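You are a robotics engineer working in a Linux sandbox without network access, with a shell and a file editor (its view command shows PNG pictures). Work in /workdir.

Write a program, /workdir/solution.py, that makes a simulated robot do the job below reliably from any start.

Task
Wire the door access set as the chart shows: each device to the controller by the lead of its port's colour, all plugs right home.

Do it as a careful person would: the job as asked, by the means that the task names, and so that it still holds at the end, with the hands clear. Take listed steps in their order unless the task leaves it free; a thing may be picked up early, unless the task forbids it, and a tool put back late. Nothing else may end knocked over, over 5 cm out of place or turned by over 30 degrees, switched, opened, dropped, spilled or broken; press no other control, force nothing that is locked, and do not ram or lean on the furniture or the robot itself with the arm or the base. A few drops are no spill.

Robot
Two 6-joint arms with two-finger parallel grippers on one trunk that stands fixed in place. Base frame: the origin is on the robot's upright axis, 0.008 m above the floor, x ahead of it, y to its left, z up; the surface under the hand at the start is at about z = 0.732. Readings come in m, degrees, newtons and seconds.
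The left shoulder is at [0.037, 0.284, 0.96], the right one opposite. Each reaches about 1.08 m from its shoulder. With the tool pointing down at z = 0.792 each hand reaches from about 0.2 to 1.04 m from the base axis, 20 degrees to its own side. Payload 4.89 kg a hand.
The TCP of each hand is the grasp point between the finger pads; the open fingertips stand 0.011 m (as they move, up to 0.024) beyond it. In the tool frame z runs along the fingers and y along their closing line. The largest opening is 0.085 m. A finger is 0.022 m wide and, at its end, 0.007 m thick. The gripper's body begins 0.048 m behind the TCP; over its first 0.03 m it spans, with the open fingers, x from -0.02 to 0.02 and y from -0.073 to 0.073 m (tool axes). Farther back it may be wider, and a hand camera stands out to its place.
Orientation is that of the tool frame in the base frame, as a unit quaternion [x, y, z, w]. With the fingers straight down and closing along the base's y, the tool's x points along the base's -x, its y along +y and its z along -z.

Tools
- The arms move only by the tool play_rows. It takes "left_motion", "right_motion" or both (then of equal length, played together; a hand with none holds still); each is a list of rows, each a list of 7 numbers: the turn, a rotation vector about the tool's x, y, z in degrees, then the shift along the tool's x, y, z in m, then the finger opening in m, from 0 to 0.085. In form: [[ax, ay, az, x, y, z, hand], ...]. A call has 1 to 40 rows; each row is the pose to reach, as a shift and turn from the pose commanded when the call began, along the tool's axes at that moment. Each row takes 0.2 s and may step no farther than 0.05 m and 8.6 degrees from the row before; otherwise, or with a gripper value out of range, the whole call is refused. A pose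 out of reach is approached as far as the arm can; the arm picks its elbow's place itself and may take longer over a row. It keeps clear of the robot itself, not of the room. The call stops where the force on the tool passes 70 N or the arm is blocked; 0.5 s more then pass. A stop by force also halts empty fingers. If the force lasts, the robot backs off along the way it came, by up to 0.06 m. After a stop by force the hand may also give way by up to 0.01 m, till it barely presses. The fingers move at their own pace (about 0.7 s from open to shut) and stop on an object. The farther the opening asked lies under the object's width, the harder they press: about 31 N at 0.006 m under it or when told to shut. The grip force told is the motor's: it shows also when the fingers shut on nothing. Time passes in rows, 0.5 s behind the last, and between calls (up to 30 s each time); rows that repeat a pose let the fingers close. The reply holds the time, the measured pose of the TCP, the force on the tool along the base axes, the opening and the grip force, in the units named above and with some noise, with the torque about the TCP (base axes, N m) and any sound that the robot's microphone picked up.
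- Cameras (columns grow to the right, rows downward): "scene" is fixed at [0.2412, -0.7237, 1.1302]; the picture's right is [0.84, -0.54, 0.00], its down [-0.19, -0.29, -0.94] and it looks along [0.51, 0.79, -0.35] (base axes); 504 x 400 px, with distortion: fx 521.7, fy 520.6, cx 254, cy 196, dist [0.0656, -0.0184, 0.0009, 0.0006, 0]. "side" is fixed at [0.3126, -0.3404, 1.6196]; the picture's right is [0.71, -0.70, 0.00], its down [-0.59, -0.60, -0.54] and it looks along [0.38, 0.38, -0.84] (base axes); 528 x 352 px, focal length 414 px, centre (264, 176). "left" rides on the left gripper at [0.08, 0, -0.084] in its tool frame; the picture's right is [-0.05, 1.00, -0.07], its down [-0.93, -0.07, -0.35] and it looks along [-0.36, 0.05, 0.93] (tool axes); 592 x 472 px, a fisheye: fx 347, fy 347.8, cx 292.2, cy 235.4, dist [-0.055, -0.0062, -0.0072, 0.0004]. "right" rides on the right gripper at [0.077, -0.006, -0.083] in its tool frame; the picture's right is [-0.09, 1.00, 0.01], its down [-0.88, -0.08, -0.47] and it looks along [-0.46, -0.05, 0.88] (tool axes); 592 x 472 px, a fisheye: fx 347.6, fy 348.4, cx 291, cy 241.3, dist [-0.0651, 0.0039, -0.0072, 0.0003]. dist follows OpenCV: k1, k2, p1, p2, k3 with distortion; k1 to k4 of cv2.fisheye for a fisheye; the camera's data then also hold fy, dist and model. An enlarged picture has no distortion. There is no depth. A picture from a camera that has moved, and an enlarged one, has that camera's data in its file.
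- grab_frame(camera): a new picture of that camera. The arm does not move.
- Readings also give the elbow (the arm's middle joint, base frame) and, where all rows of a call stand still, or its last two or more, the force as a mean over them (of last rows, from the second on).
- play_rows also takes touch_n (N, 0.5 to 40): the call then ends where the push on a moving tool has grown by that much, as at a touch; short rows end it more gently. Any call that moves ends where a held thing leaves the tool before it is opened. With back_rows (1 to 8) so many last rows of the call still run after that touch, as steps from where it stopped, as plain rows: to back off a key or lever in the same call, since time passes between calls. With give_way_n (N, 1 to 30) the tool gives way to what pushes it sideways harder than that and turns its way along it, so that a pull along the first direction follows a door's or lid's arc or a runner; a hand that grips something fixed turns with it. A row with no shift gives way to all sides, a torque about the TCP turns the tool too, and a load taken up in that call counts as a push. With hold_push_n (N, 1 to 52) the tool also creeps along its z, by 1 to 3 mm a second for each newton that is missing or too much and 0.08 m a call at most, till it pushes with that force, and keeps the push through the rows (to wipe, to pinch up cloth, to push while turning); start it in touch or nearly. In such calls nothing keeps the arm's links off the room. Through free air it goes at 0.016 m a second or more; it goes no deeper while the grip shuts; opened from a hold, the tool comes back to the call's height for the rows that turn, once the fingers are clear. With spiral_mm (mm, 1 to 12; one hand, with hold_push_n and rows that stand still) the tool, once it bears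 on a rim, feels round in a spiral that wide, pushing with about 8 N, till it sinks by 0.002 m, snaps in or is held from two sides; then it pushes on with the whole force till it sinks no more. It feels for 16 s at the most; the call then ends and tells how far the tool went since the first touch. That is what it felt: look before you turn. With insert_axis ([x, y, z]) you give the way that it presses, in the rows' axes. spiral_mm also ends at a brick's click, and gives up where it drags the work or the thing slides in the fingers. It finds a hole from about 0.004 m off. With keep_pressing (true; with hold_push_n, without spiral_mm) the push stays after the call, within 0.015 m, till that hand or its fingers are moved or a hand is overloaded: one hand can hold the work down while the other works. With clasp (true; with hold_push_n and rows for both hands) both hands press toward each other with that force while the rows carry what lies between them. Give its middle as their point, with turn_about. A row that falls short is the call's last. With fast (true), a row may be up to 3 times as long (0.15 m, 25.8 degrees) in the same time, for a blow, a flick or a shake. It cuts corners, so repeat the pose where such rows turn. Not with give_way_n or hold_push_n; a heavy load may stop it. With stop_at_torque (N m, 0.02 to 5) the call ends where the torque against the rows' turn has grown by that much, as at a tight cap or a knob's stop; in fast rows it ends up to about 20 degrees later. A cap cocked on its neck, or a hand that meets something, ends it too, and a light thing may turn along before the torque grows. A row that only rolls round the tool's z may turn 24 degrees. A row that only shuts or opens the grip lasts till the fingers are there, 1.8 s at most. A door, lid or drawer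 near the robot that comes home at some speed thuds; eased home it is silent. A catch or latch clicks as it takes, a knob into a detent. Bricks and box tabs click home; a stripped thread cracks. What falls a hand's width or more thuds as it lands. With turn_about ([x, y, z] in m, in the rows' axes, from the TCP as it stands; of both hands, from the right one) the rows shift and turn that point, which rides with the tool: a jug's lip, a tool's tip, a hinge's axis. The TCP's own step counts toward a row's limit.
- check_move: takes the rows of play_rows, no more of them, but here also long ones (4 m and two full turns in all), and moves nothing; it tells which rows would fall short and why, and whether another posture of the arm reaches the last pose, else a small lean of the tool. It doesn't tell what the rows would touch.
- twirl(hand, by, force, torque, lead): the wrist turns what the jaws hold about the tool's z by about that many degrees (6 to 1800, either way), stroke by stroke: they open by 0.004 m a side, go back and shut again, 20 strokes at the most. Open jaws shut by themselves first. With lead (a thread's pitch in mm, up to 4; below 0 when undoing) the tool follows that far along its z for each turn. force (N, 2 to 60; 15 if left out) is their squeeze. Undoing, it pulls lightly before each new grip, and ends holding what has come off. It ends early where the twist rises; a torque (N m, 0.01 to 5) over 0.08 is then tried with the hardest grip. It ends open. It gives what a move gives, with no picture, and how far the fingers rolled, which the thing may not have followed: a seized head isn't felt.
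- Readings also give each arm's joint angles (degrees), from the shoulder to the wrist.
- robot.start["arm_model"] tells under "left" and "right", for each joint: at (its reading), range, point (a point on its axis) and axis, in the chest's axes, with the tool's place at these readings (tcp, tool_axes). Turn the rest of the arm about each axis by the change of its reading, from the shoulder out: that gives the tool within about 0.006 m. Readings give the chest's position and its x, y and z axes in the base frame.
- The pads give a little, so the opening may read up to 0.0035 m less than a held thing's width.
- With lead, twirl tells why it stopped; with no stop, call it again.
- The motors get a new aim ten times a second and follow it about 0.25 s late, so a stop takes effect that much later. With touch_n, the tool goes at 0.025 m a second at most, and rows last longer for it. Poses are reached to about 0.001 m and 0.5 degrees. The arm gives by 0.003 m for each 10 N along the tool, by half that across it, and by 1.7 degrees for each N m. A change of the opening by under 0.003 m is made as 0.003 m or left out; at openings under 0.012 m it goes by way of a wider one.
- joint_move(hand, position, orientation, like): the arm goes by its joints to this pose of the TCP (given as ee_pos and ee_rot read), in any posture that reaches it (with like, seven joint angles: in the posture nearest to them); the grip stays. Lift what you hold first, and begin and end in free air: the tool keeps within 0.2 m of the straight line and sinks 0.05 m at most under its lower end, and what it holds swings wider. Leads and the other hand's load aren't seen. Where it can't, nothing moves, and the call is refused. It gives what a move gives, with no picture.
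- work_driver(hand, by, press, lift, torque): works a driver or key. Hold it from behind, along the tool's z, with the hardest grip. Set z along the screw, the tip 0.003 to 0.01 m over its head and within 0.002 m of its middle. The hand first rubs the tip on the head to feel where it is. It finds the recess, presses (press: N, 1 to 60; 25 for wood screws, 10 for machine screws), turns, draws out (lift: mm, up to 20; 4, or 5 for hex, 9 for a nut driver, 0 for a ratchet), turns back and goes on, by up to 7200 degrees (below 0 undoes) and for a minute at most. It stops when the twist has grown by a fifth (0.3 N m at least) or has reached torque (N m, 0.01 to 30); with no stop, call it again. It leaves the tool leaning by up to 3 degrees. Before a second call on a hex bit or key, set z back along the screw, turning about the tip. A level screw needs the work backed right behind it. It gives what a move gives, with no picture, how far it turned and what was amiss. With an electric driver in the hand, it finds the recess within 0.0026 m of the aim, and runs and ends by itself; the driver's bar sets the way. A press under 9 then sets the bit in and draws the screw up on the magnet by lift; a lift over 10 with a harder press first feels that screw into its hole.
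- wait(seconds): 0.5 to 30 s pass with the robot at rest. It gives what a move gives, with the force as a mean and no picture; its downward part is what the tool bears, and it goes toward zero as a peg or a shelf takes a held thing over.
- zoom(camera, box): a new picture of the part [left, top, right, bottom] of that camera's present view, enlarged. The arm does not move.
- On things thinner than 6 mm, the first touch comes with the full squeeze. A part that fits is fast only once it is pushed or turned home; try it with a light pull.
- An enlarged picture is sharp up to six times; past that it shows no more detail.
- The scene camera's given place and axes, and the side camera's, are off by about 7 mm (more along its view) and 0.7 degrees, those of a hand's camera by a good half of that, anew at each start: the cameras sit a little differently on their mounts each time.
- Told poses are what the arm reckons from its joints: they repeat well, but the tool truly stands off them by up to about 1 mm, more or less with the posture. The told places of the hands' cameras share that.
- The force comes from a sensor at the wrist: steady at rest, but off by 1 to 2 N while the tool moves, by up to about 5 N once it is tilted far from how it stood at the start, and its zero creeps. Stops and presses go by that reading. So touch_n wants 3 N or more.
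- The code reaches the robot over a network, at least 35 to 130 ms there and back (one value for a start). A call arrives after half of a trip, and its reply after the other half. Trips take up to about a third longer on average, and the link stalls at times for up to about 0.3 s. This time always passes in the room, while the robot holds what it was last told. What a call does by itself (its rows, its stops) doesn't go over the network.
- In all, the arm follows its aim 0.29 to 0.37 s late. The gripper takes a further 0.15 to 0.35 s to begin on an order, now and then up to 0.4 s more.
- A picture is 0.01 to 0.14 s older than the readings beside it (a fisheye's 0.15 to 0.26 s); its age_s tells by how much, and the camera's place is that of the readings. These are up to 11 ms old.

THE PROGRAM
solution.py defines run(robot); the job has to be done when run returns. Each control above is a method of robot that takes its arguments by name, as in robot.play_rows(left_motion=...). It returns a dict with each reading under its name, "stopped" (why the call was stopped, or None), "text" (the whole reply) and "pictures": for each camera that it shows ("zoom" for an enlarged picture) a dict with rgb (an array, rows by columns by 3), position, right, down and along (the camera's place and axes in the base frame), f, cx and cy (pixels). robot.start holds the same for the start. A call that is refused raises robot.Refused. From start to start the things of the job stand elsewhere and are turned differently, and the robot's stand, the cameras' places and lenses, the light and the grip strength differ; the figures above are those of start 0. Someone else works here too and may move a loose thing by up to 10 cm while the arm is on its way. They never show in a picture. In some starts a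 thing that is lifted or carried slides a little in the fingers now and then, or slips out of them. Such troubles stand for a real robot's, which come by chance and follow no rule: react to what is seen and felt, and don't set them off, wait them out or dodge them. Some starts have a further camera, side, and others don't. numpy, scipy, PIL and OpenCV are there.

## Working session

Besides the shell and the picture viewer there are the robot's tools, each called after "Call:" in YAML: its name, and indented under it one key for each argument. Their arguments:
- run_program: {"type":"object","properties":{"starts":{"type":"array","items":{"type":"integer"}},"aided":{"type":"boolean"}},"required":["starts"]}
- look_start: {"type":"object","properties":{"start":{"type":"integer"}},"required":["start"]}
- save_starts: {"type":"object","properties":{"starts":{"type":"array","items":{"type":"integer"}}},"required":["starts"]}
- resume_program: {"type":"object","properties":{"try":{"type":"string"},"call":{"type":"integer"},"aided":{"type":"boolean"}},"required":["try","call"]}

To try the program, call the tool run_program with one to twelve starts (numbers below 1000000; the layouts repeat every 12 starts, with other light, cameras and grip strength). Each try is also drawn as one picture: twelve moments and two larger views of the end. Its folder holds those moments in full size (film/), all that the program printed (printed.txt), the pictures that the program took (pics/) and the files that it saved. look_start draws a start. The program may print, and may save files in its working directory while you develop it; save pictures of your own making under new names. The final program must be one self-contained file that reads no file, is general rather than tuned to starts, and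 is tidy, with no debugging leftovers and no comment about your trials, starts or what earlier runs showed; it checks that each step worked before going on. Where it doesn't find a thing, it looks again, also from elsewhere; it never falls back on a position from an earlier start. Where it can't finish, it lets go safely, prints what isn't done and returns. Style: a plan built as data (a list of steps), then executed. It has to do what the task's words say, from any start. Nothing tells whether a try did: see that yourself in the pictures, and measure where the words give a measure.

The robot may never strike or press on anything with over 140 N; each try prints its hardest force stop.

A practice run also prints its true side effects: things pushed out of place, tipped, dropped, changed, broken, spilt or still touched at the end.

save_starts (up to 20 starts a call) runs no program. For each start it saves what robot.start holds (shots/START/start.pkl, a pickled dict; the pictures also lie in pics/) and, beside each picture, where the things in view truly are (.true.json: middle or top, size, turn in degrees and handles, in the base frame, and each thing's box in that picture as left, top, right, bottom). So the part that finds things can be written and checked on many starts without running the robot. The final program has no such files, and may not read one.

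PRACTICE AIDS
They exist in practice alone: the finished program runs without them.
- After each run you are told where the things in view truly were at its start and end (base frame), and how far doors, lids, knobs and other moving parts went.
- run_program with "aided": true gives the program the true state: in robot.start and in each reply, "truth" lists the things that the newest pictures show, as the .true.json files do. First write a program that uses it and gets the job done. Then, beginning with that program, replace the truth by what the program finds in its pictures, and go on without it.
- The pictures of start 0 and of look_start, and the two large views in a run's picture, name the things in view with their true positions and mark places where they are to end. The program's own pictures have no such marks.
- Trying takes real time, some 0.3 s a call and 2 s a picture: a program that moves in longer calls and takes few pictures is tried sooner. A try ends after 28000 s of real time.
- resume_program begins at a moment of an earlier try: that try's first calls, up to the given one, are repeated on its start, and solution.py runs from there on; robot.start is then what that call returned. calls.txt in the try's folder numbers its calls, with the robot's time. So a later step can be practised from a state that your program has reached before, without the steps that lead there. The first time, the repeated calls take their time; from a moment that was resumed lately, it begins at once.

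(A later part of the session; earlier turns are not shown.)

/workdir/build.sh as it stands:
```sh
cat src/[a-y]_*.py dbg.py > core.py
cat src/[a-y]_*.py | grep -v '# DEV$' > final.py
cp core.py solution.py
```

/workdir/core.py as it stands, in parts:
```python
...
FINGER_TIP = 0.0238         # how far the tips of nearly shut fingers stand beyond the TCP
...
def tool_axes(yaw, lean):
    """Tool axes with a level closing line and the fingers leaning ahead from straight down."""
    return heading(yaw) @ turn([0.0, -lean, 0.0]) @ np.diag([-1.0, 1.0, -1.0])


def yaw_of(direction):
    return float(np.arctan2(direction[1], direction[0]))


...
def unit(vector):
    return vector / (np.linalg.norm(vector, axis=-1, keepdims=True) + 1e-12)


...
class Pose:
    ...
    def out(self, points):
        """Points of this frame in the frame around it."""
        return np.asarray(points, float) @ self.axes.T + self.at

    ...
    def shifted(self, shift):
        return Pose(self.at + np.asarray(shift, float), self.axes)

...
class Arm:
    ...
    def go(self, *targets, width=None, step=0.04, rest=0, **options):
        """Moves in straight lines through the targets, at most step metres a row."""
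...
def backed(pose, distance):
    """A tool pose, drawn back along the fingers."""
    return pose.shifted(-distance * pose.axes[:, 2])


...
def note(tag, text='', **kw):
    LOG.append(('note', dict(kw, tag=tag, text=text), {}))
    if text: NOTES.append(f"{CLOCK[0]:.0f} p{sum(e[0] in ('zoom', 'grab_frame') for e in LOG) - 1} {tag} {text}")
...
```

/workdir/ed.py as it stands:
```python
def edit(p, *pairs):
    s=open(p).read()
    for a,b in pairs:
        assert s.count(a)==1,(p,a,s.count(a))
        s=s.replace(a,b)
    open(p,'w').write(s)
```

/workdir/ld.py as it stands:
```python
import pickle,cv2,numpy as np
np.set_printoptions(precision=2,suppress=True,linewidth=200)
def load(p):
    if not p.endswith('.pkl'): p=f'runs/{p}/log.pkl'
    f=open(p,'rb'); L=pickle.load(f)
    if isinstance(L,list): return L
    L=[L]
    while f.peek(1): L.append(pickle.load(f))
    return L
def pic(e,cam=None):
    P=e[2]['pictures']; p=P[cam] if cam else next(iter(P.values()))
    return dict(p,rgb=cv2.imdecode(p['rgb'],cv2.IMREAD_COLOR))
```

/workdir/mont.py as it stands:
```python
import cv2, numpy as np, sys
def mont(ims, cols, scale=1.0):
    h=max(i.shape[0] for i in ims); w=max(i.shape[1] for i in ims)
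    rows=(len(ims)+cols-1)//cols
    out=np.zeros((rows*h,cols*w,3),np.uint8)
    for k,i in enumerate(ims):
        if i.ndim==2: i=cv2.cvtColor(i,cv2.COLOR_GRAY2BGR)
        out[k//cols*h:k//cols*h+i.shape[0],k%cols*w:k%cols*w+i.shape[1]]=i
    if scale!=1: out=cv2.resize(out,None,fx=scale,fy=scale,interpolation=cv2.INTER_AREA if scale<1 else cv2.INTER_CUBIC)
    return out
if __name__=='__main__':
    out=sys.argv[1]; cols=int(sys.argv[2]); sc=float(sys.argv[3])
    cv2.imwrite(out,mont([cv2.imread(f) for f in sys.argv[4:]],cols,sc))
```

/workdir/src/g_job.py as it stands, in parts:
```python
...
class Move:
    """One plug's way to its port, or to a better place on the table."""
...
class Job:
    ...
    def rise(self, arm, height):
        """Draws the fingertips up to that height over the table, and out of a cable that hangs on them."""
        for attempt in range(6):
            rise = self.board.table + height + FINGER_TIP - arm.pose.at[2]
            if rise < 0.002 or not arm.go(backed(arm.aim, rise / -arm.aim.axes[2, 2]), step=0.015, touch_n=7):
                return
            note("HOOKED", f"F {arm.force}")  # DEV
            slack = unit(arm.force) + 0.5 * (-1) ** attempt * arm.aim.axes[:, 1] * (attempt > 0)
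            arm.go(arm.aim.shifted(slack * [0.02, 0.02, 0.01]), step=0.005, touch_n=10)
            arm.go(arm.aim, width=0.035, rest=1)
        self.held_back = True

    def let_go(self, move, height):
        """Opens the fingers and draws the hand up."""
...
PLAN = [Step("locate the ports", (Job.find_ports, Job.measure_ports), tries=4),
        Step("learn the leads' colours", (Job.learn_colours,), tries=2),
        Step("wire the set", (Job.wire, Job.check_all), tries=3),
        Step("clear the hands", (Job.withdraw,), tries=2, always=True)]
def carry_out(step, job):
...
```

View /workdir/v/a.png

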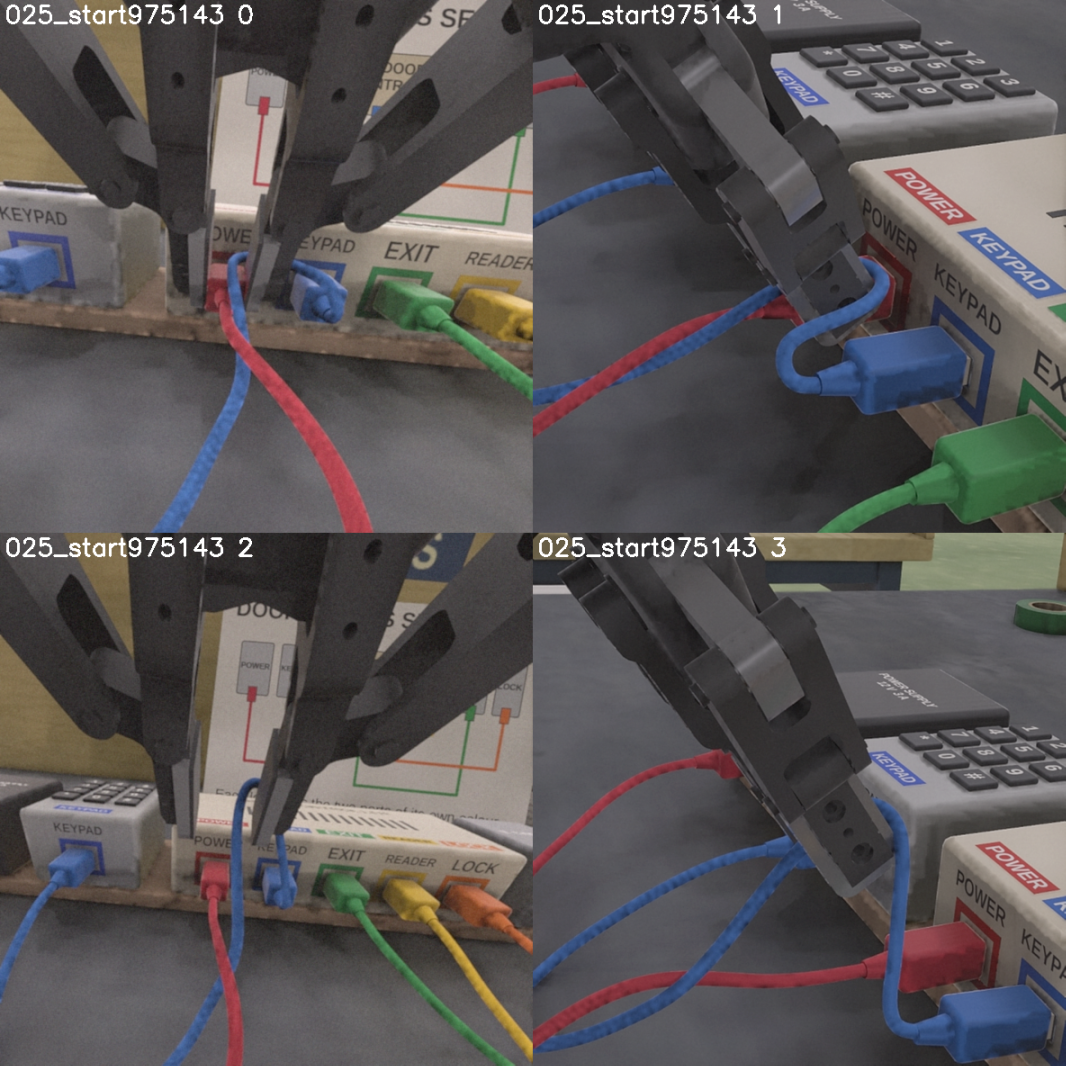

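```bash
cd /workdir && cat > e.py <<'EOF'
from ed import edit
edit('src/g_job.py',
('''        """Draws the fingertips up to that height over the table, and out of a cable that hangs on them."""
        for attempt in range(6):
''','''        """Draws the fingertips up to that height over the table, and tips off a cable that hangs on them."""
        unloaded, yaw = arm.force, yaw_of(arm.aim.axes[:, 1]) - np.pi / 2
        for lean in (0.0, -0.3, 0.3, 0.0, 0.0):
'''),
('''            slack = unit(arm.force) + 0.5 * (-1) ** attempt * arm.aim.axes[:, 1] * (attempt > 0)
            arm.go(arm.aim.shifted(slack * [0.02, 0.02, 0.01]), step=0.005, touch_n=10)
            arm.go(arm.aim, width=0.035, rest=1)
''','''            tips = arm.aim.out([0, 0, FINGER_TIP]) + unit(arm.force - unloaded) * [0.02, 0.02, 0.005]
            arm.go(backed(Pose(tips, tool_axes(yaw, lean)), FINGER_TIP), step=0.003, touch_n=10)
'''))
EOF
python e.py; sh build.sh; cat > b6.py <<'EOF'
def body(job):
    for p in job.ports: p.filled=p.seated=True
    port=[p for p in job.ports if p.colour=='red' and p.on_controller][0]
    arm=job.arms[0]; arm.asked_width=0.0
    job.let_go(Move(None,port,arm=arm),0.15)
    note('after',f'{arm.force} {job.held_back}')
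    carry_out(PLAN[2],job)
    print('\n'.join(NOTES))
EOF
python harness.py 021_start975143 b6.py
```

```text
(472, 592, 3)
```

Call:
resume_program:
  try: "021_start975143"
  call: 510

```text
start 975143: the program ran to its end; ended at 975 s after 37 calls; force stops 0; side effects: none; picture: runs/026_start975143/film.png
truly, at the start (base frame, m): blue lead middle [0.707, 0.242, 0.748]; blue plug middle [0.797, 0.298, 0.752], turned -79.0 degrees; blue plug middle [0.821, 0.266, 0.752], turned -64.0 degrees; red lead middle [0.707, 0.001, 0.748]; red plug middle [0.797, 0.081, 0.752], turned -74.0 degrees; red plug middle [0.825, -0.014, 0.752], turned -73.0 degrees; yellow lead middle [0.713, -0.007, 0.75]; yellow plug middle [0.832, 0.042, 0.752], turned -91.0 degrees; yellow plug middle [0.814, -0.063, 0.752], turned -89.0 degrees; orange lead middle [0.641, -0.052, 0.751]; orange plug middle [0.756, 0.012, 0.752], turned -63.0 degrees; orange plug middle [0.738, -0.093, 0.752], turned -83.0 degrees; green lead middle [0.72, -0.41, 0.748]; green plug middle [0.74, -0.267, 0.752], turned -28.0 degrees; green plug middle [0.84, -0.389, 0.752], turned -40.0 degrees
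truly, at the end (base frame, m): blue lead middle [0.787, 0.091, 0.777]; blue plug middle [0.868, 0.154, 0.779], turned -90.0 degrees; blue plug middle [0.867, 0.026, 0.78], turned -91.0 degrees; red lead middle [0.773, 0.136, 0.765]; red plug middle [0.866, 0.247, 0.779], turned -89.0 degrees; red plug middle [0.866, 0.066, 0.779], turned -90.0 degrees; yellow lead middle [0.759, -0.109, 0.762]; yellow plug middle [0.867, -0.052, 0.779], turned -90.0 degrees; yellow plug middle [0.866, -0.17, 0.779], turned -90.0 degrees; orange lead middle [0.77, -0.201, 0.763]; orange plug middle [0.865, -0.092, 0.779], turned -90.0 degrees; orange plug middle [0.863, -0.32, 0.779], turned -91.0 degrees; green lead middle [0.771, -0.128, 0.765]; green plug middle [0.867, -0.013, 0.78], turned -90.0 degrees; green plug middle [0.866, -0.245, 0.779], turned -91.0 degrees
918 p-1 HOOKED F [ 0.6  0.  -4.9]
924 p-1 after [-0.3  0.  -1.2] False
926 p0 inspect red port of the device seated True q 0.94 [0.0, -0.2, 0.1]
929 p1 inspect blue port of the device seated True q 0.94 [0.2, 0.1, 0.1]
931 p2 inspect red port of the controller seated True q 0.96 [0.2, 0.6, 0.1]
933 p3 inspect blue port of the controller seated True q 0.95 [-1.5, 0.8, -0.0]
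941 p3 down off [-0.2, -0.5, 0.3] F [-0.3 -0.2 -0.2] w 24.4
942 p3 shut w 16.1 F [-0.3 -0.4 -0.4] held [-2.5, 0.3, 19.6] grip 33.9
946 p3 push 1.4:10 -0.5:18 -0.6:22 side [4. 4.] 
955 p4 inspect blue port of the controller seated True q 0.97 [0.4, -0.0, 0.2]
960 p5 inspect green port of the controller seated True q 0.96 [0.2, -0.2, 0.0]
962 p6 inspect yellow port of the controller seated True q 0.96 [0.1, -0.0, 0.1]
964 p7 inspect orange port of the controller seated True q 0.95 [0.1, -0.2, 0.1]
966 p8 inspect yellow port of the device seated True q 0.97 [0.1, 0.1, 0.1]
969 p9 inspect green port of the device seated True q 0.92 [0.9, 0.2, 0.1]
971 p10 inspect orange port of the device seated True q 0.95 [0.1, 0.6, 0.1]
```

```bash
cd /workdir && sh build.sh && python -c "
import random, solution
random.seed(27); print([random.randrange(1000,83000)*12+k for k in range(12)])"
```

```text
[766788, 448021, 461798, 320907, 128308, 114821, 412146, 860659, 535868, 409797, 597694, 645719]
```

Call:
run_program:
  starts: [766788,448021,461798,320907,128308,114821,412146,860659,535868,409797,597694,645719]

```text
start 766788: the program ran to its end; ended at 683 s after 391 calls; force stops 0; side effects: none; picture: runs/027_start766788/film.png
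truly, at the start (base frame, m): blue lead middle [0.678, 0.205, 0.735]; blue plug middle [0.794, 0.266, 0.739], turned -85.0 degrees; blue plug middle [0.77, 0.198, 0.739], turned -59.0 degrees; red lead middle [0.61, 0.044, 0.735]; red plug middle [0.701, 0.04, 0.739], turned -130.0 degrees; red plug middle [0.698, -0.055, 0.739], turned -147.0 degrees; yellow lead middle [0.717, -0.066, 0.735]; yellow plug middle [0.822, -0.072, 0.739], turned -114.0 degrees; yellow plug middle [0.824, -0.101, 0.739], turned -89.0 degrees; orange lead middle [0.665, -0.238, 0.735]; orange plug middle [0.768, -0.161, 0.739], turned -82.0 degrees; orange plug middle [0.772, -0.277, 0.739], turned -78.0 degrees; green lead middle [0.569, -0.288, 0.733]; green plug middle [0.663, -0.233, 0.739], turned -85.0 degrees; green plug middle [0.695, -0.313, 0.739], turned -85.0 degrees
truly, at the end (base frame, m): blue lead middle [0.735, 0.029, 0.749]; blue plug middle [0.844, 0.094, 0.766], turned -92.0 degrees; blue plug middle [0.84, -0.034, 0.766], turned -92.0 degrees; red lead middle [0.742, 0.095, 0.748]; red plug middle [0.846, 0.187, 0.766], turned -92.0 degrees; red plug middle [0.84, 0.006, 0.766], turned -92.0 degrees; yellow lead middle [0.728, -0.169, 0.748]; yellow plug middle [0.837, -0.112, 0.766], turned -92.0 degrees; yellow plug middle [0.833, -0.23, 0.766], turned -92.0 degrees; orange lead middle [0.737, -0.263, 0.748]; orange plug middle [0.834, -0.151, 0.766], turned -92.0 degrees; orange plug middle [0.827, -0.38, 0.766], turned -92.0 degrees; green lead middle [0.74, -0.185, 0.753]; green plug middle [0.839, -0.073, 0.766], turned -92.0 degrees; green plug middle [0.831, -0.305, 0.766], turned -92.0 degrees
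All ten plugs are home.

start 448021: the program ran to its end; ended at 695 s after 405 calls; force stops 0; side effects: none; picture: runs/027_start448021/film.png
truly, at the start (base frame, m): blue lead middle [0.614, 0.157, 0.751]; blue plug middle [0.73, 0.212, 0.755], turned -85.0 degrees; blue plug middle [0.717, 0.1, 0.755], turned -93.0 degrees; red lead middle [0.7, 0.118, 0.751]; red plug middle [0.817, 0.16, 0.755], turned -96.0 degrees; red plug middle [0.794, 0.085, 0.755], turned -72.0 degrees; yellow lead middle [0.711, -0.026, 0.752]; yellow plug middle [0.809, -0.024, 0.755], turned -124.0 degrees; yellow plug middle [0.806, -0.121, 0.755], turned -122.0 degrees; orange lead middle [0.639, -0.079, 0.751]; orange plug middle [0.734, -0.049, 0.755], turned -106.0 degrees; orange plug middle [0.758, -0.116, 0.755], turned -90.0 degrees; green lead middle [0.644, -0.281, 0.751]; green plug middle [0.721, -0.163, 0.755], turned -57.0 degrees; green plug middle [0.767, -0.366, 0.755], turned -105.0 degrees
truly, at the end (base frame, m): blue lead middle [0.749, 0.05, 0.765]; blue plug middle [0.851, 0.123, 0.781], turned -86.0 degrees; blue plug middle [0.86, -0.005, 0.781], turned -86.0 degrees; red lead middle [0.749, 0.116, 0.764]; red plug middle [0.843, 0.215, 0.781], turned -86.0 degrees; red plug middle [0.856, 0.033, 0.781], turned -86.0 degrees; yellow lead middle [0.764, -0.146, 0.762]; yellow plug middle [0.866, -0.082, 0.781], turned -86.0 degrees; yellow plug middle [0.874, -0.2, 0.781], turned -86.0 degrees; orange lead middle [0.782, -0.241, 0.766]; orange plug middle [0.867, -0.121, 0.781], turned -86.0 degrees; orange plug middle [0.883, -0.35, 0.781], turned -86.0 degrees; green lead middle [0.778, -0.172, 0.766]; green plug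 middle [0.863, -0.044, 0.781], turned -86.0 degrees; green plug middle [0.88, -0.275, 0.781], turned -86.0 degrees
All ten plugs are home.

start 461798: the program ran to its end; ended at 722 s after 419 calls; force stops 0; side effects: none; picture: runs/027_start461798/film.png
truly, at the start (base frame, m): blue lead middle [0.604, 0.176, 0.733]; blue plug middle [0.706, 0.145, 0.74], turned -126.0 degrees; blue plug middle [0.696, 0.108, 0.74], turned -113.0 degrees; red lead middle [0.657, -0.021, 0.737]; red plug middle [0.773, 0.01, 0.74], turned -97.0 degrees; red plug middle [0.753, -0.092, 0.74], turned -104.0 degrees; yellow lead middle [0.681, -0.076, 0.736]; yellow plug middle [0.793, -0.009, 0.74], turned -78.0 degrees; yellow plug middle [0.786, -0.138, 0.74], turned -91.0 degrees; orange lead middle [0.726, -0.083, 0.738]; orange plug middle [0.85, -0.016, 0.74], turned -69.0 degrees; orange plug middle [0.806, -0.176, 0.74], turned -111.0 degrees; green lead middle [0.648, -0.4, 0.736]; green plug middle [0.754, -0.324, 0.74], turned -82.0 degrees; green plug middle [0.743, -0.436, 0.74], turned -38.0 degrees
truly, at the end (base frame, m): blue lead middle [0.772, 0.041, 0.75]; blue plug middle [0.882, 0.102, 0.766], turned -92.0 degrees; blue plug middle [0.876, -0.027, 0.766], turned -93.0 degrees; red lead middle [0.78, 0.108, 0.749]; red plug middle [0.884, 0.195, 0.766], turned -92.0 degrees; red plug middle [0.876, 0.012, 0.767], turned -93.0 degrees; yellow lead middle [0.764, -0.154, 0.749]; yellow plug middle [0.873, -0.103, 0.766], turned -93.0 degrees; yellow plug middle [0.868, -0.222, 0.766], turned -93.0 degrees; orange lead middle [0.772, -0.256, 0.747]; orange plug middle [0.869, -0.143, 0.766], turned -89.0 degrees; orange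 plug middle [0.859, -0.372, 0.766], turned -93.0 degrees; green lead middle [0.776, -0.17, 0.751]; green plug middle [0.875, -0.066, 0.767], turned -92.0 degrees; green plug middle [0.865, -0.297, 0.767], turned -93.0 degrees
yellow port of the device: the lead is caught
yellow port of the device: the lead is caught
All ten plugs are home.

start 320907: the program ran to its end; ended at 648 s after 387 calls; force stops 0; side effects: none; picture: runs/027_start320907/film.png
truly, at the start (base frame, m): blue lead middle [0.722, 0.458, 0.741]; blue plug middle [0.864, 0.483, 0.745], turned -96.0 degrees; blue plug middle [0.783, 0.404, 0.745], turned -64.0 degrees; red lead middle [0.641, 0.23, 0.742]; red plug middle [0.727, 0.329, 0.745], turned -72.0 degrees; red plug middle [0.749, 0.21, 0.745], turned -56.0 degrees; yellow lead middle [0.644, 0.135, 0.741]; yellow plug middle [0.768, 0.173, 0.745], turned -86.0 degrees; yellow plug middle [0.739, 0.101, 0.745], turned -91.0 degrees; orange lead middle [0.697, -0.047, 0.742]; orange plug middle [0.79, 0.026, 0.745], turned -77.0 degrees; orange plug middle [0.813, -0.071, 0.745], turned -77.0 degrees; green lead middle [0.652, -0.116, 0.741]; green plug middle [0.772, -0.121, 0.745], turned -118.0 degrees; green plug middle [0.728, -0.21, 0.745], turned -116.0 degrees
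truly, at the end (base frame, m): blue lead middle [0.744, 0.244, 0.754]; blue plug middle [0.848, 0.306, 0.771], turned -87.0 degrees; blue plug middle [0.854, 0.178, 0.771], turned -87.0 degrees; red lead middle [0.746, 0.301, 0.754]; red plug middle [0.841, 0.399, 0.771], turned -87.0 degrees; red plug middle [0.85, 0.216, 0.771], turned -87.0 degrees; yellow lead middle [0.755, 0.035, 0.753]; yellow plug middle [0.858, 0.101, 0.771], turned -87.0 degrees; yellow plug middle [0.864, -0.018, 0.771], turned -87.0 degrees; orange lead middle [0.772, -0.057, 0.753]; orange plug middle [0.858, 0.062, 0.771], turned -87.0 degrees; orange plug middle [0.87, -0.167, 0.771], turned -87.0 degrees; green lead middle [0.768, 0.019, 0.758]; green plug middle [0.857, 0.139, 0.771], turned -87.0 degrees; green plug middle [0.869, -0.092, 0.771], turned -87.0 degrees
All ten plugs are home.

start 128308: the program ran to its end; ended at 658 s after 382 calls; force stops 0; side effects: none; picture: runs/027_start128308/film.png
truly, at the start (base frame, m): blue lead middle [0.71, 0.256, 0.737]; blue plug middle [0.805, 0.315, 0.741], turned -76.0 degrees; blue plug middle [0.832, 0.205, 0.741], turned -98.0 degrees; red lead middle [0.618, 0.052, 0.736]; red plug middle [0.732, 0.106, 0.741], turned -75.0 degrees; red plug middle [0.719, 0.005, 0.742], turned -88.0 degrees; yellow lead middle [0.719, 0.005, 0.738]; yellow plug middle [0.821, 0.015, 0.741], turned -120.0 degrees; yellow plug middle [0.821, -0.037, 0.741], turned -65.0 degrees; orange lead middle [0.638, -0.076, 0.737]; orange plug middle [0.765, -0.017, 0.741], turned -85.0 degrees; orange plug middle [0.719, -0.157, 0.741], turned -84.0 degrees; green lead middle [0.704, -0.172, 0.738]; green plug middle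 [0.835, -0.135, 0.741], turned -102.0 degrees; green plug middle [0.78, -0.267, 0.741], turned -108.0 degrees
truly, at the end (base frame, m): blue lead middle [0.761, 0.113, 0.75]; blue plug middle [0.868, 0.173, 0.767], turned -90.0 degrees; blue plug middle [0.868, 0.046, 0.768], turned -90.0 degrees; red lead middle [0.766, 0.178, 0.75]; red plug middle [0.867, 0.267, 0.768], turned -90.0 degrees; red plug middle [0.866, 0.085, 0.768], turned -90.0 degrees; yellow lead middle [0.761, -0.082, 0.749]; yellow plug middle [0.868, -0.032, 0.767], turned -90.0 degrees; yellow plug middle [0.867, -0.15, 0.768], turned -90.0 degrees; orange lead middle [0.772, -0.182, 0.751]; orange plug middle [0.866, -0.072, 0.768], turned -90.0 degrees; orange plug middle [0.865, -0.3, 0.768], turned -90.0 degrees; green lead middle [0.773, -0.111, 0.755]; green plug middle [0.868, 0.006, 0.768], turned -90.0 degrees; green plug middle [0.867, -0.225, 0.768], turned -91.0 degrees
All ten plugs are home.

start 114821: the program ran to its end; ended at 650 s after 384 calls; force stops 0; side effects: none; picture: runs/027_start114821/film.png
truly, at the start (base frame, m): blue lead middle [0.626, 0.1, 0.74]; blue plug middle [0.68, 0.166, 0.745], turned -95.0 degrees; blue plug middle [0.769, 0.103, 0.745], turned -63.0 degrees; red lead middle [0.723, 0.089, 0.742]; red plug middle [0.836, 0.156, 0.745], turned -102.0 degrees; red plug middle [0.815, 0.058, 0.745], turned -102.0 degrees; yellow lead middle [0.708, -0.077, 0.742]; yellow plug middle [0.771, -0.036, 0.745], turned -111.0 degrees; yellow plug middle [0.849, -0.093, 0.745], turned -78.0 degrees; orange lead middle [0.65, -0.141, 0.741]; orange plug middle [0.766, -0.1, 0.745], turned -84.0 degrees; orange plug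 middle [0.74, -0.181, 0.745], turned -58.0 degrees; green lead middle [0.702, -0.341, 0.741]; green plug middle [0.838, -0.314, 0.745], turned -103.0 degrees; green plug middle [0.777, -0.418, 0.745], turned -95.0 degrees
truly, at the end (base frame, m): blue lead middle [0.758, 0.032, 0.756]; blue plug middle [0.867, 0.092, 0.772], turned -91.0 degrees; blue plug middle [0.864, -0.035, 0.772], turned -91.0 degrees; red lead middle [0.77, 0.074, 0.757]; red plug middle [0.868, 0.185, 0.772], turned -91.0 degrees; red plug middle [0.864, 0.005, 0.772], turned -91.0 degrees; yellow lead middle [0.754, -0.171, 0.754]; yellow plug middle [0.862, -0.115, 0.772], turned -91.0 degrees; yellow plug middle [0.86, -0.232, 0.772], turned -91.0 degrees; orange lead middle [0.764, -0.26, 0.757]; orange plug middle [0.86, -0.155, 0.772], turned -91.0 degrees; orange plug middle [0.854, -0.382, 0.772], turned -92.0 degrees; green lead middle [0.765, -0.19, 0.76]; green plug middle [0.864, -0.075, 0.772], turned -91.0 degrees; green plug middle [0.858, -0.307, 0.772], turned -92.0 degrees
green port of the controller: the fingers met something beside the plug
All ten plugs are home.

start 412146: the program ran to its end; ended at 753 s after 414 calls; force stops 0; side effects: none; picture: runs/027_start412146/film.png
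truly, at the start (base frame, m): blue lead middle [0.725, 0.13, 0.745]; blue plug middle [0.815, 0.222, 0.749], turned -56.0 degrees; blue plug middle [0.808, 0.162, 0.749], turned -34.0 degrees; red lead middle [0.633, 0.085, 0.747]; red plug middle [0.735, 0.027, 0.75], turned -100.0 degrees; red plug middle [0.685, 0.005, 0.749], turned -122.0 degrees; yellow lead middle [0.723, 0.047, 0.747]; yellow plug middle [0.849, 0.051, 0.749], turned -153.0 degrees; yellow plug middle [0.77, -0.052, 0.749], turned -135.0 degrees; orange lead middle [0.692, -0.13, 0.745]; orange plug middle [0.799, -0.079, 0.749], turned -83.0 degrees; orange plug middle [0.794, -0.137, 0.749], turned -69.0 degrees; green lead middle [0.679, -0.334, 0.745]; green plug middle [0.804, -0.289, 0.749], turned -94.0 degrees; green plug middle [0.768, -0.409, 0.749], turned -97.0 degrees
truly, at the end (base frame, m): blue lead middle [0.767, 0.123, 0.759]; blue plug middle [0.875, 0.16, 0.775], turned -95.0 degrees; blue plug middle [0.863, 0.031, 0.775], turned -96.0 degrees; red lead middle [0.775, 0.156, 0.76]; red plug middle [0.881, 0.253, 0.775], turned -95.0 degrees; red plug middle [0.865, 0.068, 0.775], turned -94.0 degrees; yellow lead middle [0.754, -0.13, 0.757]; yellow plug middle [0.856, -0.044, 0.775], turned -95.0 degrees; yellow plug middle [0.846, -0.162, 0.775], turned -95.0 degrees; orange lead middle [0.749, -0.187, 0.761]; orange plug middle [0.851, -0.081, 0.775], turned -95.0 degrees; orange plug middle [0.83, -0.312, 0.775], turned -95.0 degrees; green lead middle [0.756, -0.114, 0.76]; green plug middle [0.86, -0.006, 0.775], turned -95.0 degrees; green plug middle [0.839, -0.237, 0.775], turned -96.0 degrees
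All ten plugs are home.

start 860659: the program ran to its end; ended at 599 s after 360 calls; force stops 0; side effects: none; picture: runs/027_start860659/film.png
truly, at the start (base frame, m): blue lead middle [0.609, 0.206, 0.747]; blue plug middle [0.71, 0.291, 0.752], turned -97.0 degrees; blue plug middle [0.716, 0.11, 0.753], turned -104.0 degrees; red lead middle [0.719, 0.125, 0.748]; red plug middle [0.821, 0.154, 0.752], turned -101.0 degrees; red plug middle [0.826, 0.125, 0.752], turned -64.0 degrees; yellow lead middle [0.716, 0.021, 0.748]; yellow plug middle [0.844, 0.025, 0.752], turned -120.0 degrees; yellow plug middle [0.795, -0.043, 0.752], turned -108.0 degrees; orange lead middle [0.69, -0.138, 0.748]; orange plug middle [0.809, -0.123, 0.752], turned -108.0 degrees; orange plug middle [0.779, -0.219, 0.752], turned -108.0 degrees; green lead middle [0.619, -0.195, 0.749]; green plug middle [0.748, -0.166, 0.752], turned -111.0 degrees; green plug middle [0.685, -0.314, 0.752], turned -122.0 degrees
truly, at the end (base frame, m): blue lead middle [0.76, 0.078, 0.762]; blue plug middle [0.868, 0.149, 0.779], turned -90.0 degrees; blue plug middle [0.867, 0.021, 0.779], turned -91.0 degrees; red lead middle [0.765, 0.152, 0.762]; red plug middle [0.867, 0.242, 0.779], turned -90.0 degrees; red plug middle [0.866, 0.061, 0.779], turned -90.0 degrees; yellow lead middle [0.761, -0.129, 0.761]; yellow plug middle [0.867, -0.057, 0.779], turned -90.0 degrees; yellow plug middle [0.866, -0.175, 0.779], turned -90.0 degrees; orange lead middle [0.771, -0.211, 0.761]; orange plug middle [0.865, -0.097, 0.779], turned -90.0 degrees; orange plug middle [0.864, -0.325, 0.779], turned -90.0 degrees; green lead middle [0.772, -0.134, 0.765]; green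 plug middle [0.868, -0.018, 0.779], turned -90.0 degrees; green plug middle [0.867, -0.25, 0.779], turned -90.0 degrees
All ten plugs are home.

start 535868: the program ran to its end; ended at 675 s after 389 calls; force stops 0; side effects: none; picture: runs/027_start535868/film.png
truly, at the start (base frame, m): blue lead middle [0.742, 0.328, 0.735]; blue plug middle [0.846, 0.413, 0.738], turned -48.0 degrees; blue plug middle [0.82, 0.343, 0.738], turned -42.0 degrees; red lead middle [0.71, 0.159, 0.736]; red plug middle [0.784, 0.251, 0.738], turned -64.0 degrees; red plug middle [0.829, 0.161, 0.738], turned -64.0 degrees; yellow lead middle [0.691, 0.091, 0.735]; yellow plug middle [0.81, 0.117, 0.739], turned -102.0 degrees; yellow plug middle [0.785, 0.019, 0.738], turned -102.0 degrees; orange lead middle [0.676, -0.077, 0.735]; orange plug middle [0.811, -0.075, 0.738], turned -95.0 degrees; orange plug middle [0.744, -0.106, 0.738], turned -73.0 degrees; green lead middle [0.678, -0.182, 0.735]; green plug middle [0.804, -0.228, 0.738], turned -140.0 degrees; green plug middle [0.726, -0.256, 0.738], turned -110.0 degrees
truly, at the end (base frame, m): blue lead middle [0.773, 0.153, 0.747]; blue plug middle [0.878, 0.211, 0.765], turned -90.0 degrees; blue plug middle [0.879, 0.082, 0.765], turned -90.0 degrees; red lead middle [0.776, 0.209, 0.75]; red plug middle [0.876, 0.304, 0.764], turned -89.0 degrees; red plug middle [0.877, 0.121, 0.764], turned -90.0 degrees; yellow lead middle [0.772, -0.054, 0.747]; yellow plug middle [0.879, 0.007, 0.765], turned -90.0 degrees; yellow plug middle [0.879, -0.112, 0.764], turned -90.0 degrees; orange lead middle [0.785, -0.147, 0.747]; orange plug middle [0.877, -0.032, 0.765], turned -90.0 degrees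; orange plug middle [0.878, -0.262, 0.765], turned -90.0 degrees; green lead middle [0.785, -0.075, 0.752]; green plug middle [0.879, 0.045, 0.765], turned -90.0 degrees; green plug middle [0.879, -0.187, 0.765], turned -90.0 degrees
All ten plugs are home.

start 409797: the program ran to its end; ended at 614 s after 368 calls; force stops 0; side effects: none; picture: runs/027_start409797/film.png
truly, at the start (base frame, m): blue lead middle [0.686, 0.206, 0.754]; blue plug middle [0.78, 0.273, 0.757], turned -84.0 degrees; blue plug middle [0.806, 0.178, 0.757], turned -74.0 degrees; red lead middle [0.746, 0.188, 0.753]; red plug middle [0.852, 0.186, 0.757], turned -130.0 degrees; red plug middle [0.835, 0.111, 0.757], turned -94.0 degrees; yellow lead middle [0.711, 0.021, 0.753]; yellow plug middle [0.84, 0.073, 0.757], turned -83.0 degrees; yellow plug middle [0.8, -0.031, 0.757], turned -86.0 degrees; orange lead middle [0.698, -0.038, 0.754]; orange plug middle [0.81, 0.026, 0.757], turned -85.0 degrees; orange plug middle [0.799, -0.084, 0.757], turned -79.0 degrees; green lead middle [0.72, -0.25, 0.753]; green plug middle [0.832, -0.195, 0.757], turned -89.0 degrees; green plug middle [0.819, -0.29, 0.757], turned -55.0 degrees
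truly, at the end (base frame, m): blue lead middle [0.757, 0.129, 0.766]; blue plug middle [0.861, 0.198, 0.782], turned -87.0 degrees; blue plug middle [0.868, 0.069, 0.783], turned -87.0 degrees; red lead middle [0.759, 0.196, 0.766]; red plug middle [0.854, 0.29, 0.783], turned -87.0 degrees; red plug middle [0.864, 0.108, 0.783], turned -87.0 degrees; yellow lead middle [0.768, -0.068, 0.766]; yellow plug middle [0.872, -0.008, 0.783], turned -87.0 degrees; yellow plug middle [0.879, -0.126, 0.783], turned -87.0 degrees; orange lead middle [0.787, -0.16, 0.769]; orange plug middle [0.873, -0.046, 0.783], turned -87.0 degrees; orange plug middle [0.885, -0.275, 0.783], turned -87.0 degrees; green lead middle [0.783, -0.094, 0.77]; green plug middle [0.87, 0.031, 0.783], turned -87.0 degrees; green plug middle [0.883, -0.201, 0.783], turned -87.0 degrees
All ten plugs are home.

start 597694: the program ran to its end; ended at 736 s after 402 calls; force stops 0; side effects: none; picture: runs/027_start597694/film.png
truly, at the start (base frame, m): blue lead middle [0.665, 0.328, 0.739]; blue plug middle [0.755, 0.374, 0.743], turned -110.0 degrees; blue plug middle [0.78, 0.233, 0.743], turned -117.0 degrees; red lead middle [0.69, 0.085, 0.741]; red plug middle [0.768, 0.16, 0.743], turned -61.0 degrees; red plug middle [0.814, 0.032, 0.743], turned -74.0 degrees; yellow lead middle [0.694, 0.037, 0.739]; yellow plug middle [0.801, 0.066, 0.743], turned -125.0 degrees; yellow plug middle [0.795, -0.037, 0.743], turned -109.0 degrees; orange lead middle [0.596, -0.051, 0.737]; orange plug middle [0.698, 0.037, 0.744], turned -76.0 degrees; orange plug middle [0.702, -0.105, 0.744], turned -78.0 degrees; green lead middle [0.707, -0.126, 0.739]; green plug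 middle [0.826, -0.107, 0.743], turned -106.0 degrees; green plug middle [0.799, -0.204, 0.743], turned -106.0 degrees
truly, at the end (base frame, m): blue lead middle [0.746, 0.136, 0.753]; blue plug middle [0.847, 0.21, 0.769], turned -86.0 degrees; blue plug middle [0.857, 0.081, 0.769], turned -86.0 degrees; red lead middle [0.747, 0.219, 0.753]; red plug middle [0.838, 0.302, 0.769], turned -85.0 degrees; red plug middle [0.852, 0.119, 0.769], turned -86.0 degrees; yellow lead middle [0.762, -0.068, 0.751]; yellow plug middle [0.862, 0.005, 0.769], turned -86.0 degrees; yellow plug middle [0.871, -0.113, 0.769], turned -86.0 degrees; orange lead middle [0.779, -0.154, 0.756]; orange plug middle [0.864, -0.033, 0.769], turned -85.0 degrees; orange plug middle [0.881, -0.263, 0.769], turned -86.0 degrees; green lead middle [0.774, -0.08, 0.756]; green plug middle [0.86, 0.043, 0.769], turned -85.0 degrees; green plug middle [0.877, -0.188, 0.769], turned -86.0 degrees
All ten plugs are home.

start 645719: the program ran to its end; ended at 653 s after 394 calls; force stops 0; side effects: none; picture: runs/027_start645719/film.png
truly, at the start (base frame, m): blue lead middle [0.707, 0.242, 0.748]; blue plug middle [0.797, 0.298, 0.752], turned -79.0 degrees; blue plug middle [0.821, 0.266, 0.752], turned -64.0 degrees; red lead middle [0.707, 0.001, 0.748]; red plug middle [0.797, 0.081, 0.752], turned -74.0 degrees; red plug middle [0.825, -0.014, 0.752], turned -73.0 degrees; yellow lead middle [0.713, -0.007, 0.75]; yellow plug middle [0.832, 0.042, 0.752], turned -91.0 degrees; yellow plug middle [0.814, -0.063, 0.752], turned -89.0 degrees; orange lead middle [0.641, -0.052, 0.751]; orange plug middle [0.756, 0.012, 0.752], turned -63.0 degrees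; orange plug middle [0.738, -0.093, 0.752], turned -83.0 degrees; green lead middle [0.72, -0.41, 0.748]; green plug middle [0.74, -0.267, 0.752], turned -28.0 degrees; green plug middle [0.84, -0.389, 0.752], turned -40.0 degrees
truly, at the end (base frame, m): blue lead middle [0.76, 0.09, 0.762]; blue plug middle [0.868, 0.154, 0.779], turned -90.0 degrees; blue plug middle [0.867, 0.026, 0.779], turned -90.0 degrees; red lead middle [0.765, 0.156, 0.761]; red plug middle [0.866, 0.247, 0.779], turned -90.0 degrees; red plug middle [0.866, 0.066, 0.779], turned -90.0 degrees; yellow lead middle [0.759, -0.11, 0.761]; yellow plug middle [0.867, -0.053, 0.779], turned -90.0 degrees; yellow plug middle [0.866, -0.17, 0.779], turned -90.0 degrees; orange lead middle [0.771, -0.203, 0.761]; orange plug middle [0.865, -0.092, 0.779], turned -90.0 degrees; orange plug middle [0.864, -0.32, 0.779], turned -90.0 degrees; green lead middle [0.771, -0.128, 0.766]; green plug middle [0.867, -0.013, 0.779], turned -90.0 degrees; green plug middle [0.866, -0.245, 0.779], turned -90.0 degrees
All ten plugs are home.
```

```bash
cd /workdir && python chk15c.py 027; cat runs/027_*/notes.txt | grep -E ' (STOP|SOUND|HOOKED) ' | cut -c1-200; grep -B7 -A5 ' STOP' runs/027_start461798/notes.txt | cut -c1-170; grep -B4 -A1 SPIRAL runs/027_start597694/notes.txt runs/027_start535868/notes.txt -h | cut -c1-150; cat runs/027_*/notes.txt | grep ' hold ' | awk '{print $5}' | sort -n | head -8 | xargs;  python sv.py 3 "027_start461798:[0,3,6,10,11,12]" "027_start412146:[0,2,3,5,8,10]"
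```

```text
114821 [ 0.1 -0.  -0.1  0.2 -0.1  0.2  0.2  0.1  0.   0. ]
128308 [ 0.   0.  -0.   0.1 -0.1  0.1  0.   0.   0.  -0.3]
320907 [ 0.4  0.1  0.2  0.1  0.3  0.3  0.2 -0.1  0.1  0.4]
409797 [-0.2 -0.3 -0.2  1.1  0.2  0.4  0.4  0.2  0.4  0.7]
412146 [ 0.7  0.4  0.2  0.1 -0.   0.4  0.   0.2  0.3  0.3]
448021 [ 0.   0.  -0.5  0.  -0.5 -0.5 -0.3 -0.1 -0.3 -0.2]
461798 [ 0.4  0.1 -0.5  0.2 -0.1  0.  -0.6  0.2 -0.1 -0. ]
535868 [-0.   0.2  0.4  0.4  0.3  0.4  0.2 -0.   0.4  0.4]
597694 [ 0.3  0.3  0.2  0.3 -0.   0.2  0.3  0.3  1.3  0.7]
645719 [ 0.1 -0.   0.2 -0.  -0.2  0.1  0.2  0.3  0.2  0.6]
766788 [ 0.4  0.1  0.1  0.1  0.5 -0.   0.2  0.1  0.  -0.4]
860659 [ 0.5  0.8  0.2  0.5  0.1  0.1  0.   0.3  0.3 -0.1]
544 p93 STOP stopped in row 1 (right hand): the held thing left the tool; the commanded pose is now the measured one
362 p69 STOP stopped in row 5 (left hand): it sank and bears again, or is held from two sides; the commanded pose is now the measured one
522 p90 order 7.8 Yd | oy:1,0
522 p90 choose yellow port of the device right to_port True at (-0.084-0.07j) yaw 0 first 1.1
528 p92 examine q 0.93 z -0.3 ypr [0.2, -0.6, -0.5]
528 p92 grip sweep cost 3.7 at [-2.1, 0.1, -5.6] open 22.1 lean 0.20 entry [-19.1, 11.0, 0.0] tip True to_port True
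532 p93 approach q 0.93 moved [0.2, 0.1, 0.1] z -0.2 ypr [0.3, -0.1, -0.2]
541 p93 down off [0.3, 0.4, 2.3] F [0.7 0.4 2.4] w 22.1
542 p93 shut w 15.6 F [-0.2  0.4  4.2] held [-1.7, 0.4, 23.3] grip 40.0
544 p93 STOP stopped in row 1 (right hand): the held thing left the tool; the commanded pose is now the measured one
544 p93 carry w 16.1 F [4.3 1.9 1.9] stopped in row 1 (right hand): the held thing left the tool;
544 p93 TROUBLE the lead is caught
557 p95 loose y0.96
557 p95 order 6.9 Yd |
557 p95 choose yellow port of the device right to_port True at (-0.086-0.068j) yaw 6 first 1.0
566 p96 carry w 15.2 F [-0.8 -0.8  0.1] 
573 p96 carry w 15.2 F [-0.9 -0.3  0.2] 
573 p97 hold q 0.95 by [0.4, 0.4, 0.5] [-0.2, -0.4, 0.0]
579 p97 push 8.8:0 7.0:5 6.8:18 side [-1.  3.] NOSNAP
599 p97 SPIRAL [7.9, 0.9, 0.8]
604 p97 push 3.7:9 -0.6:8! -0.9:20 -1.6:24 side [-2.  4.] 
--
338 p68 carry w 15.9 F [-0.1  0.3  0. ] 
338 p69 hold q 0.77 by [0.4, -0.5, 0.4] [-0.0, -0.3, -0.2]
345 p69 push 12.3:-0 10.7:8 10.4:18 side [3. 3.] NOSNAP
362 p69 STOP stopped in row 5 (left hand): it sank and bears again, or is held from two sides; the commanded pose is now the measured one
362 p69 SPIRAL [10.2, -0.5, 1.2]
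368 p69 push 5.0:10 2.9:11 0.4:8! -0.3:19 -0.4:27 side [5. 5.] 
0.77 0.80 0.81 0.83 0.84 0.84 0.84 0.84
```

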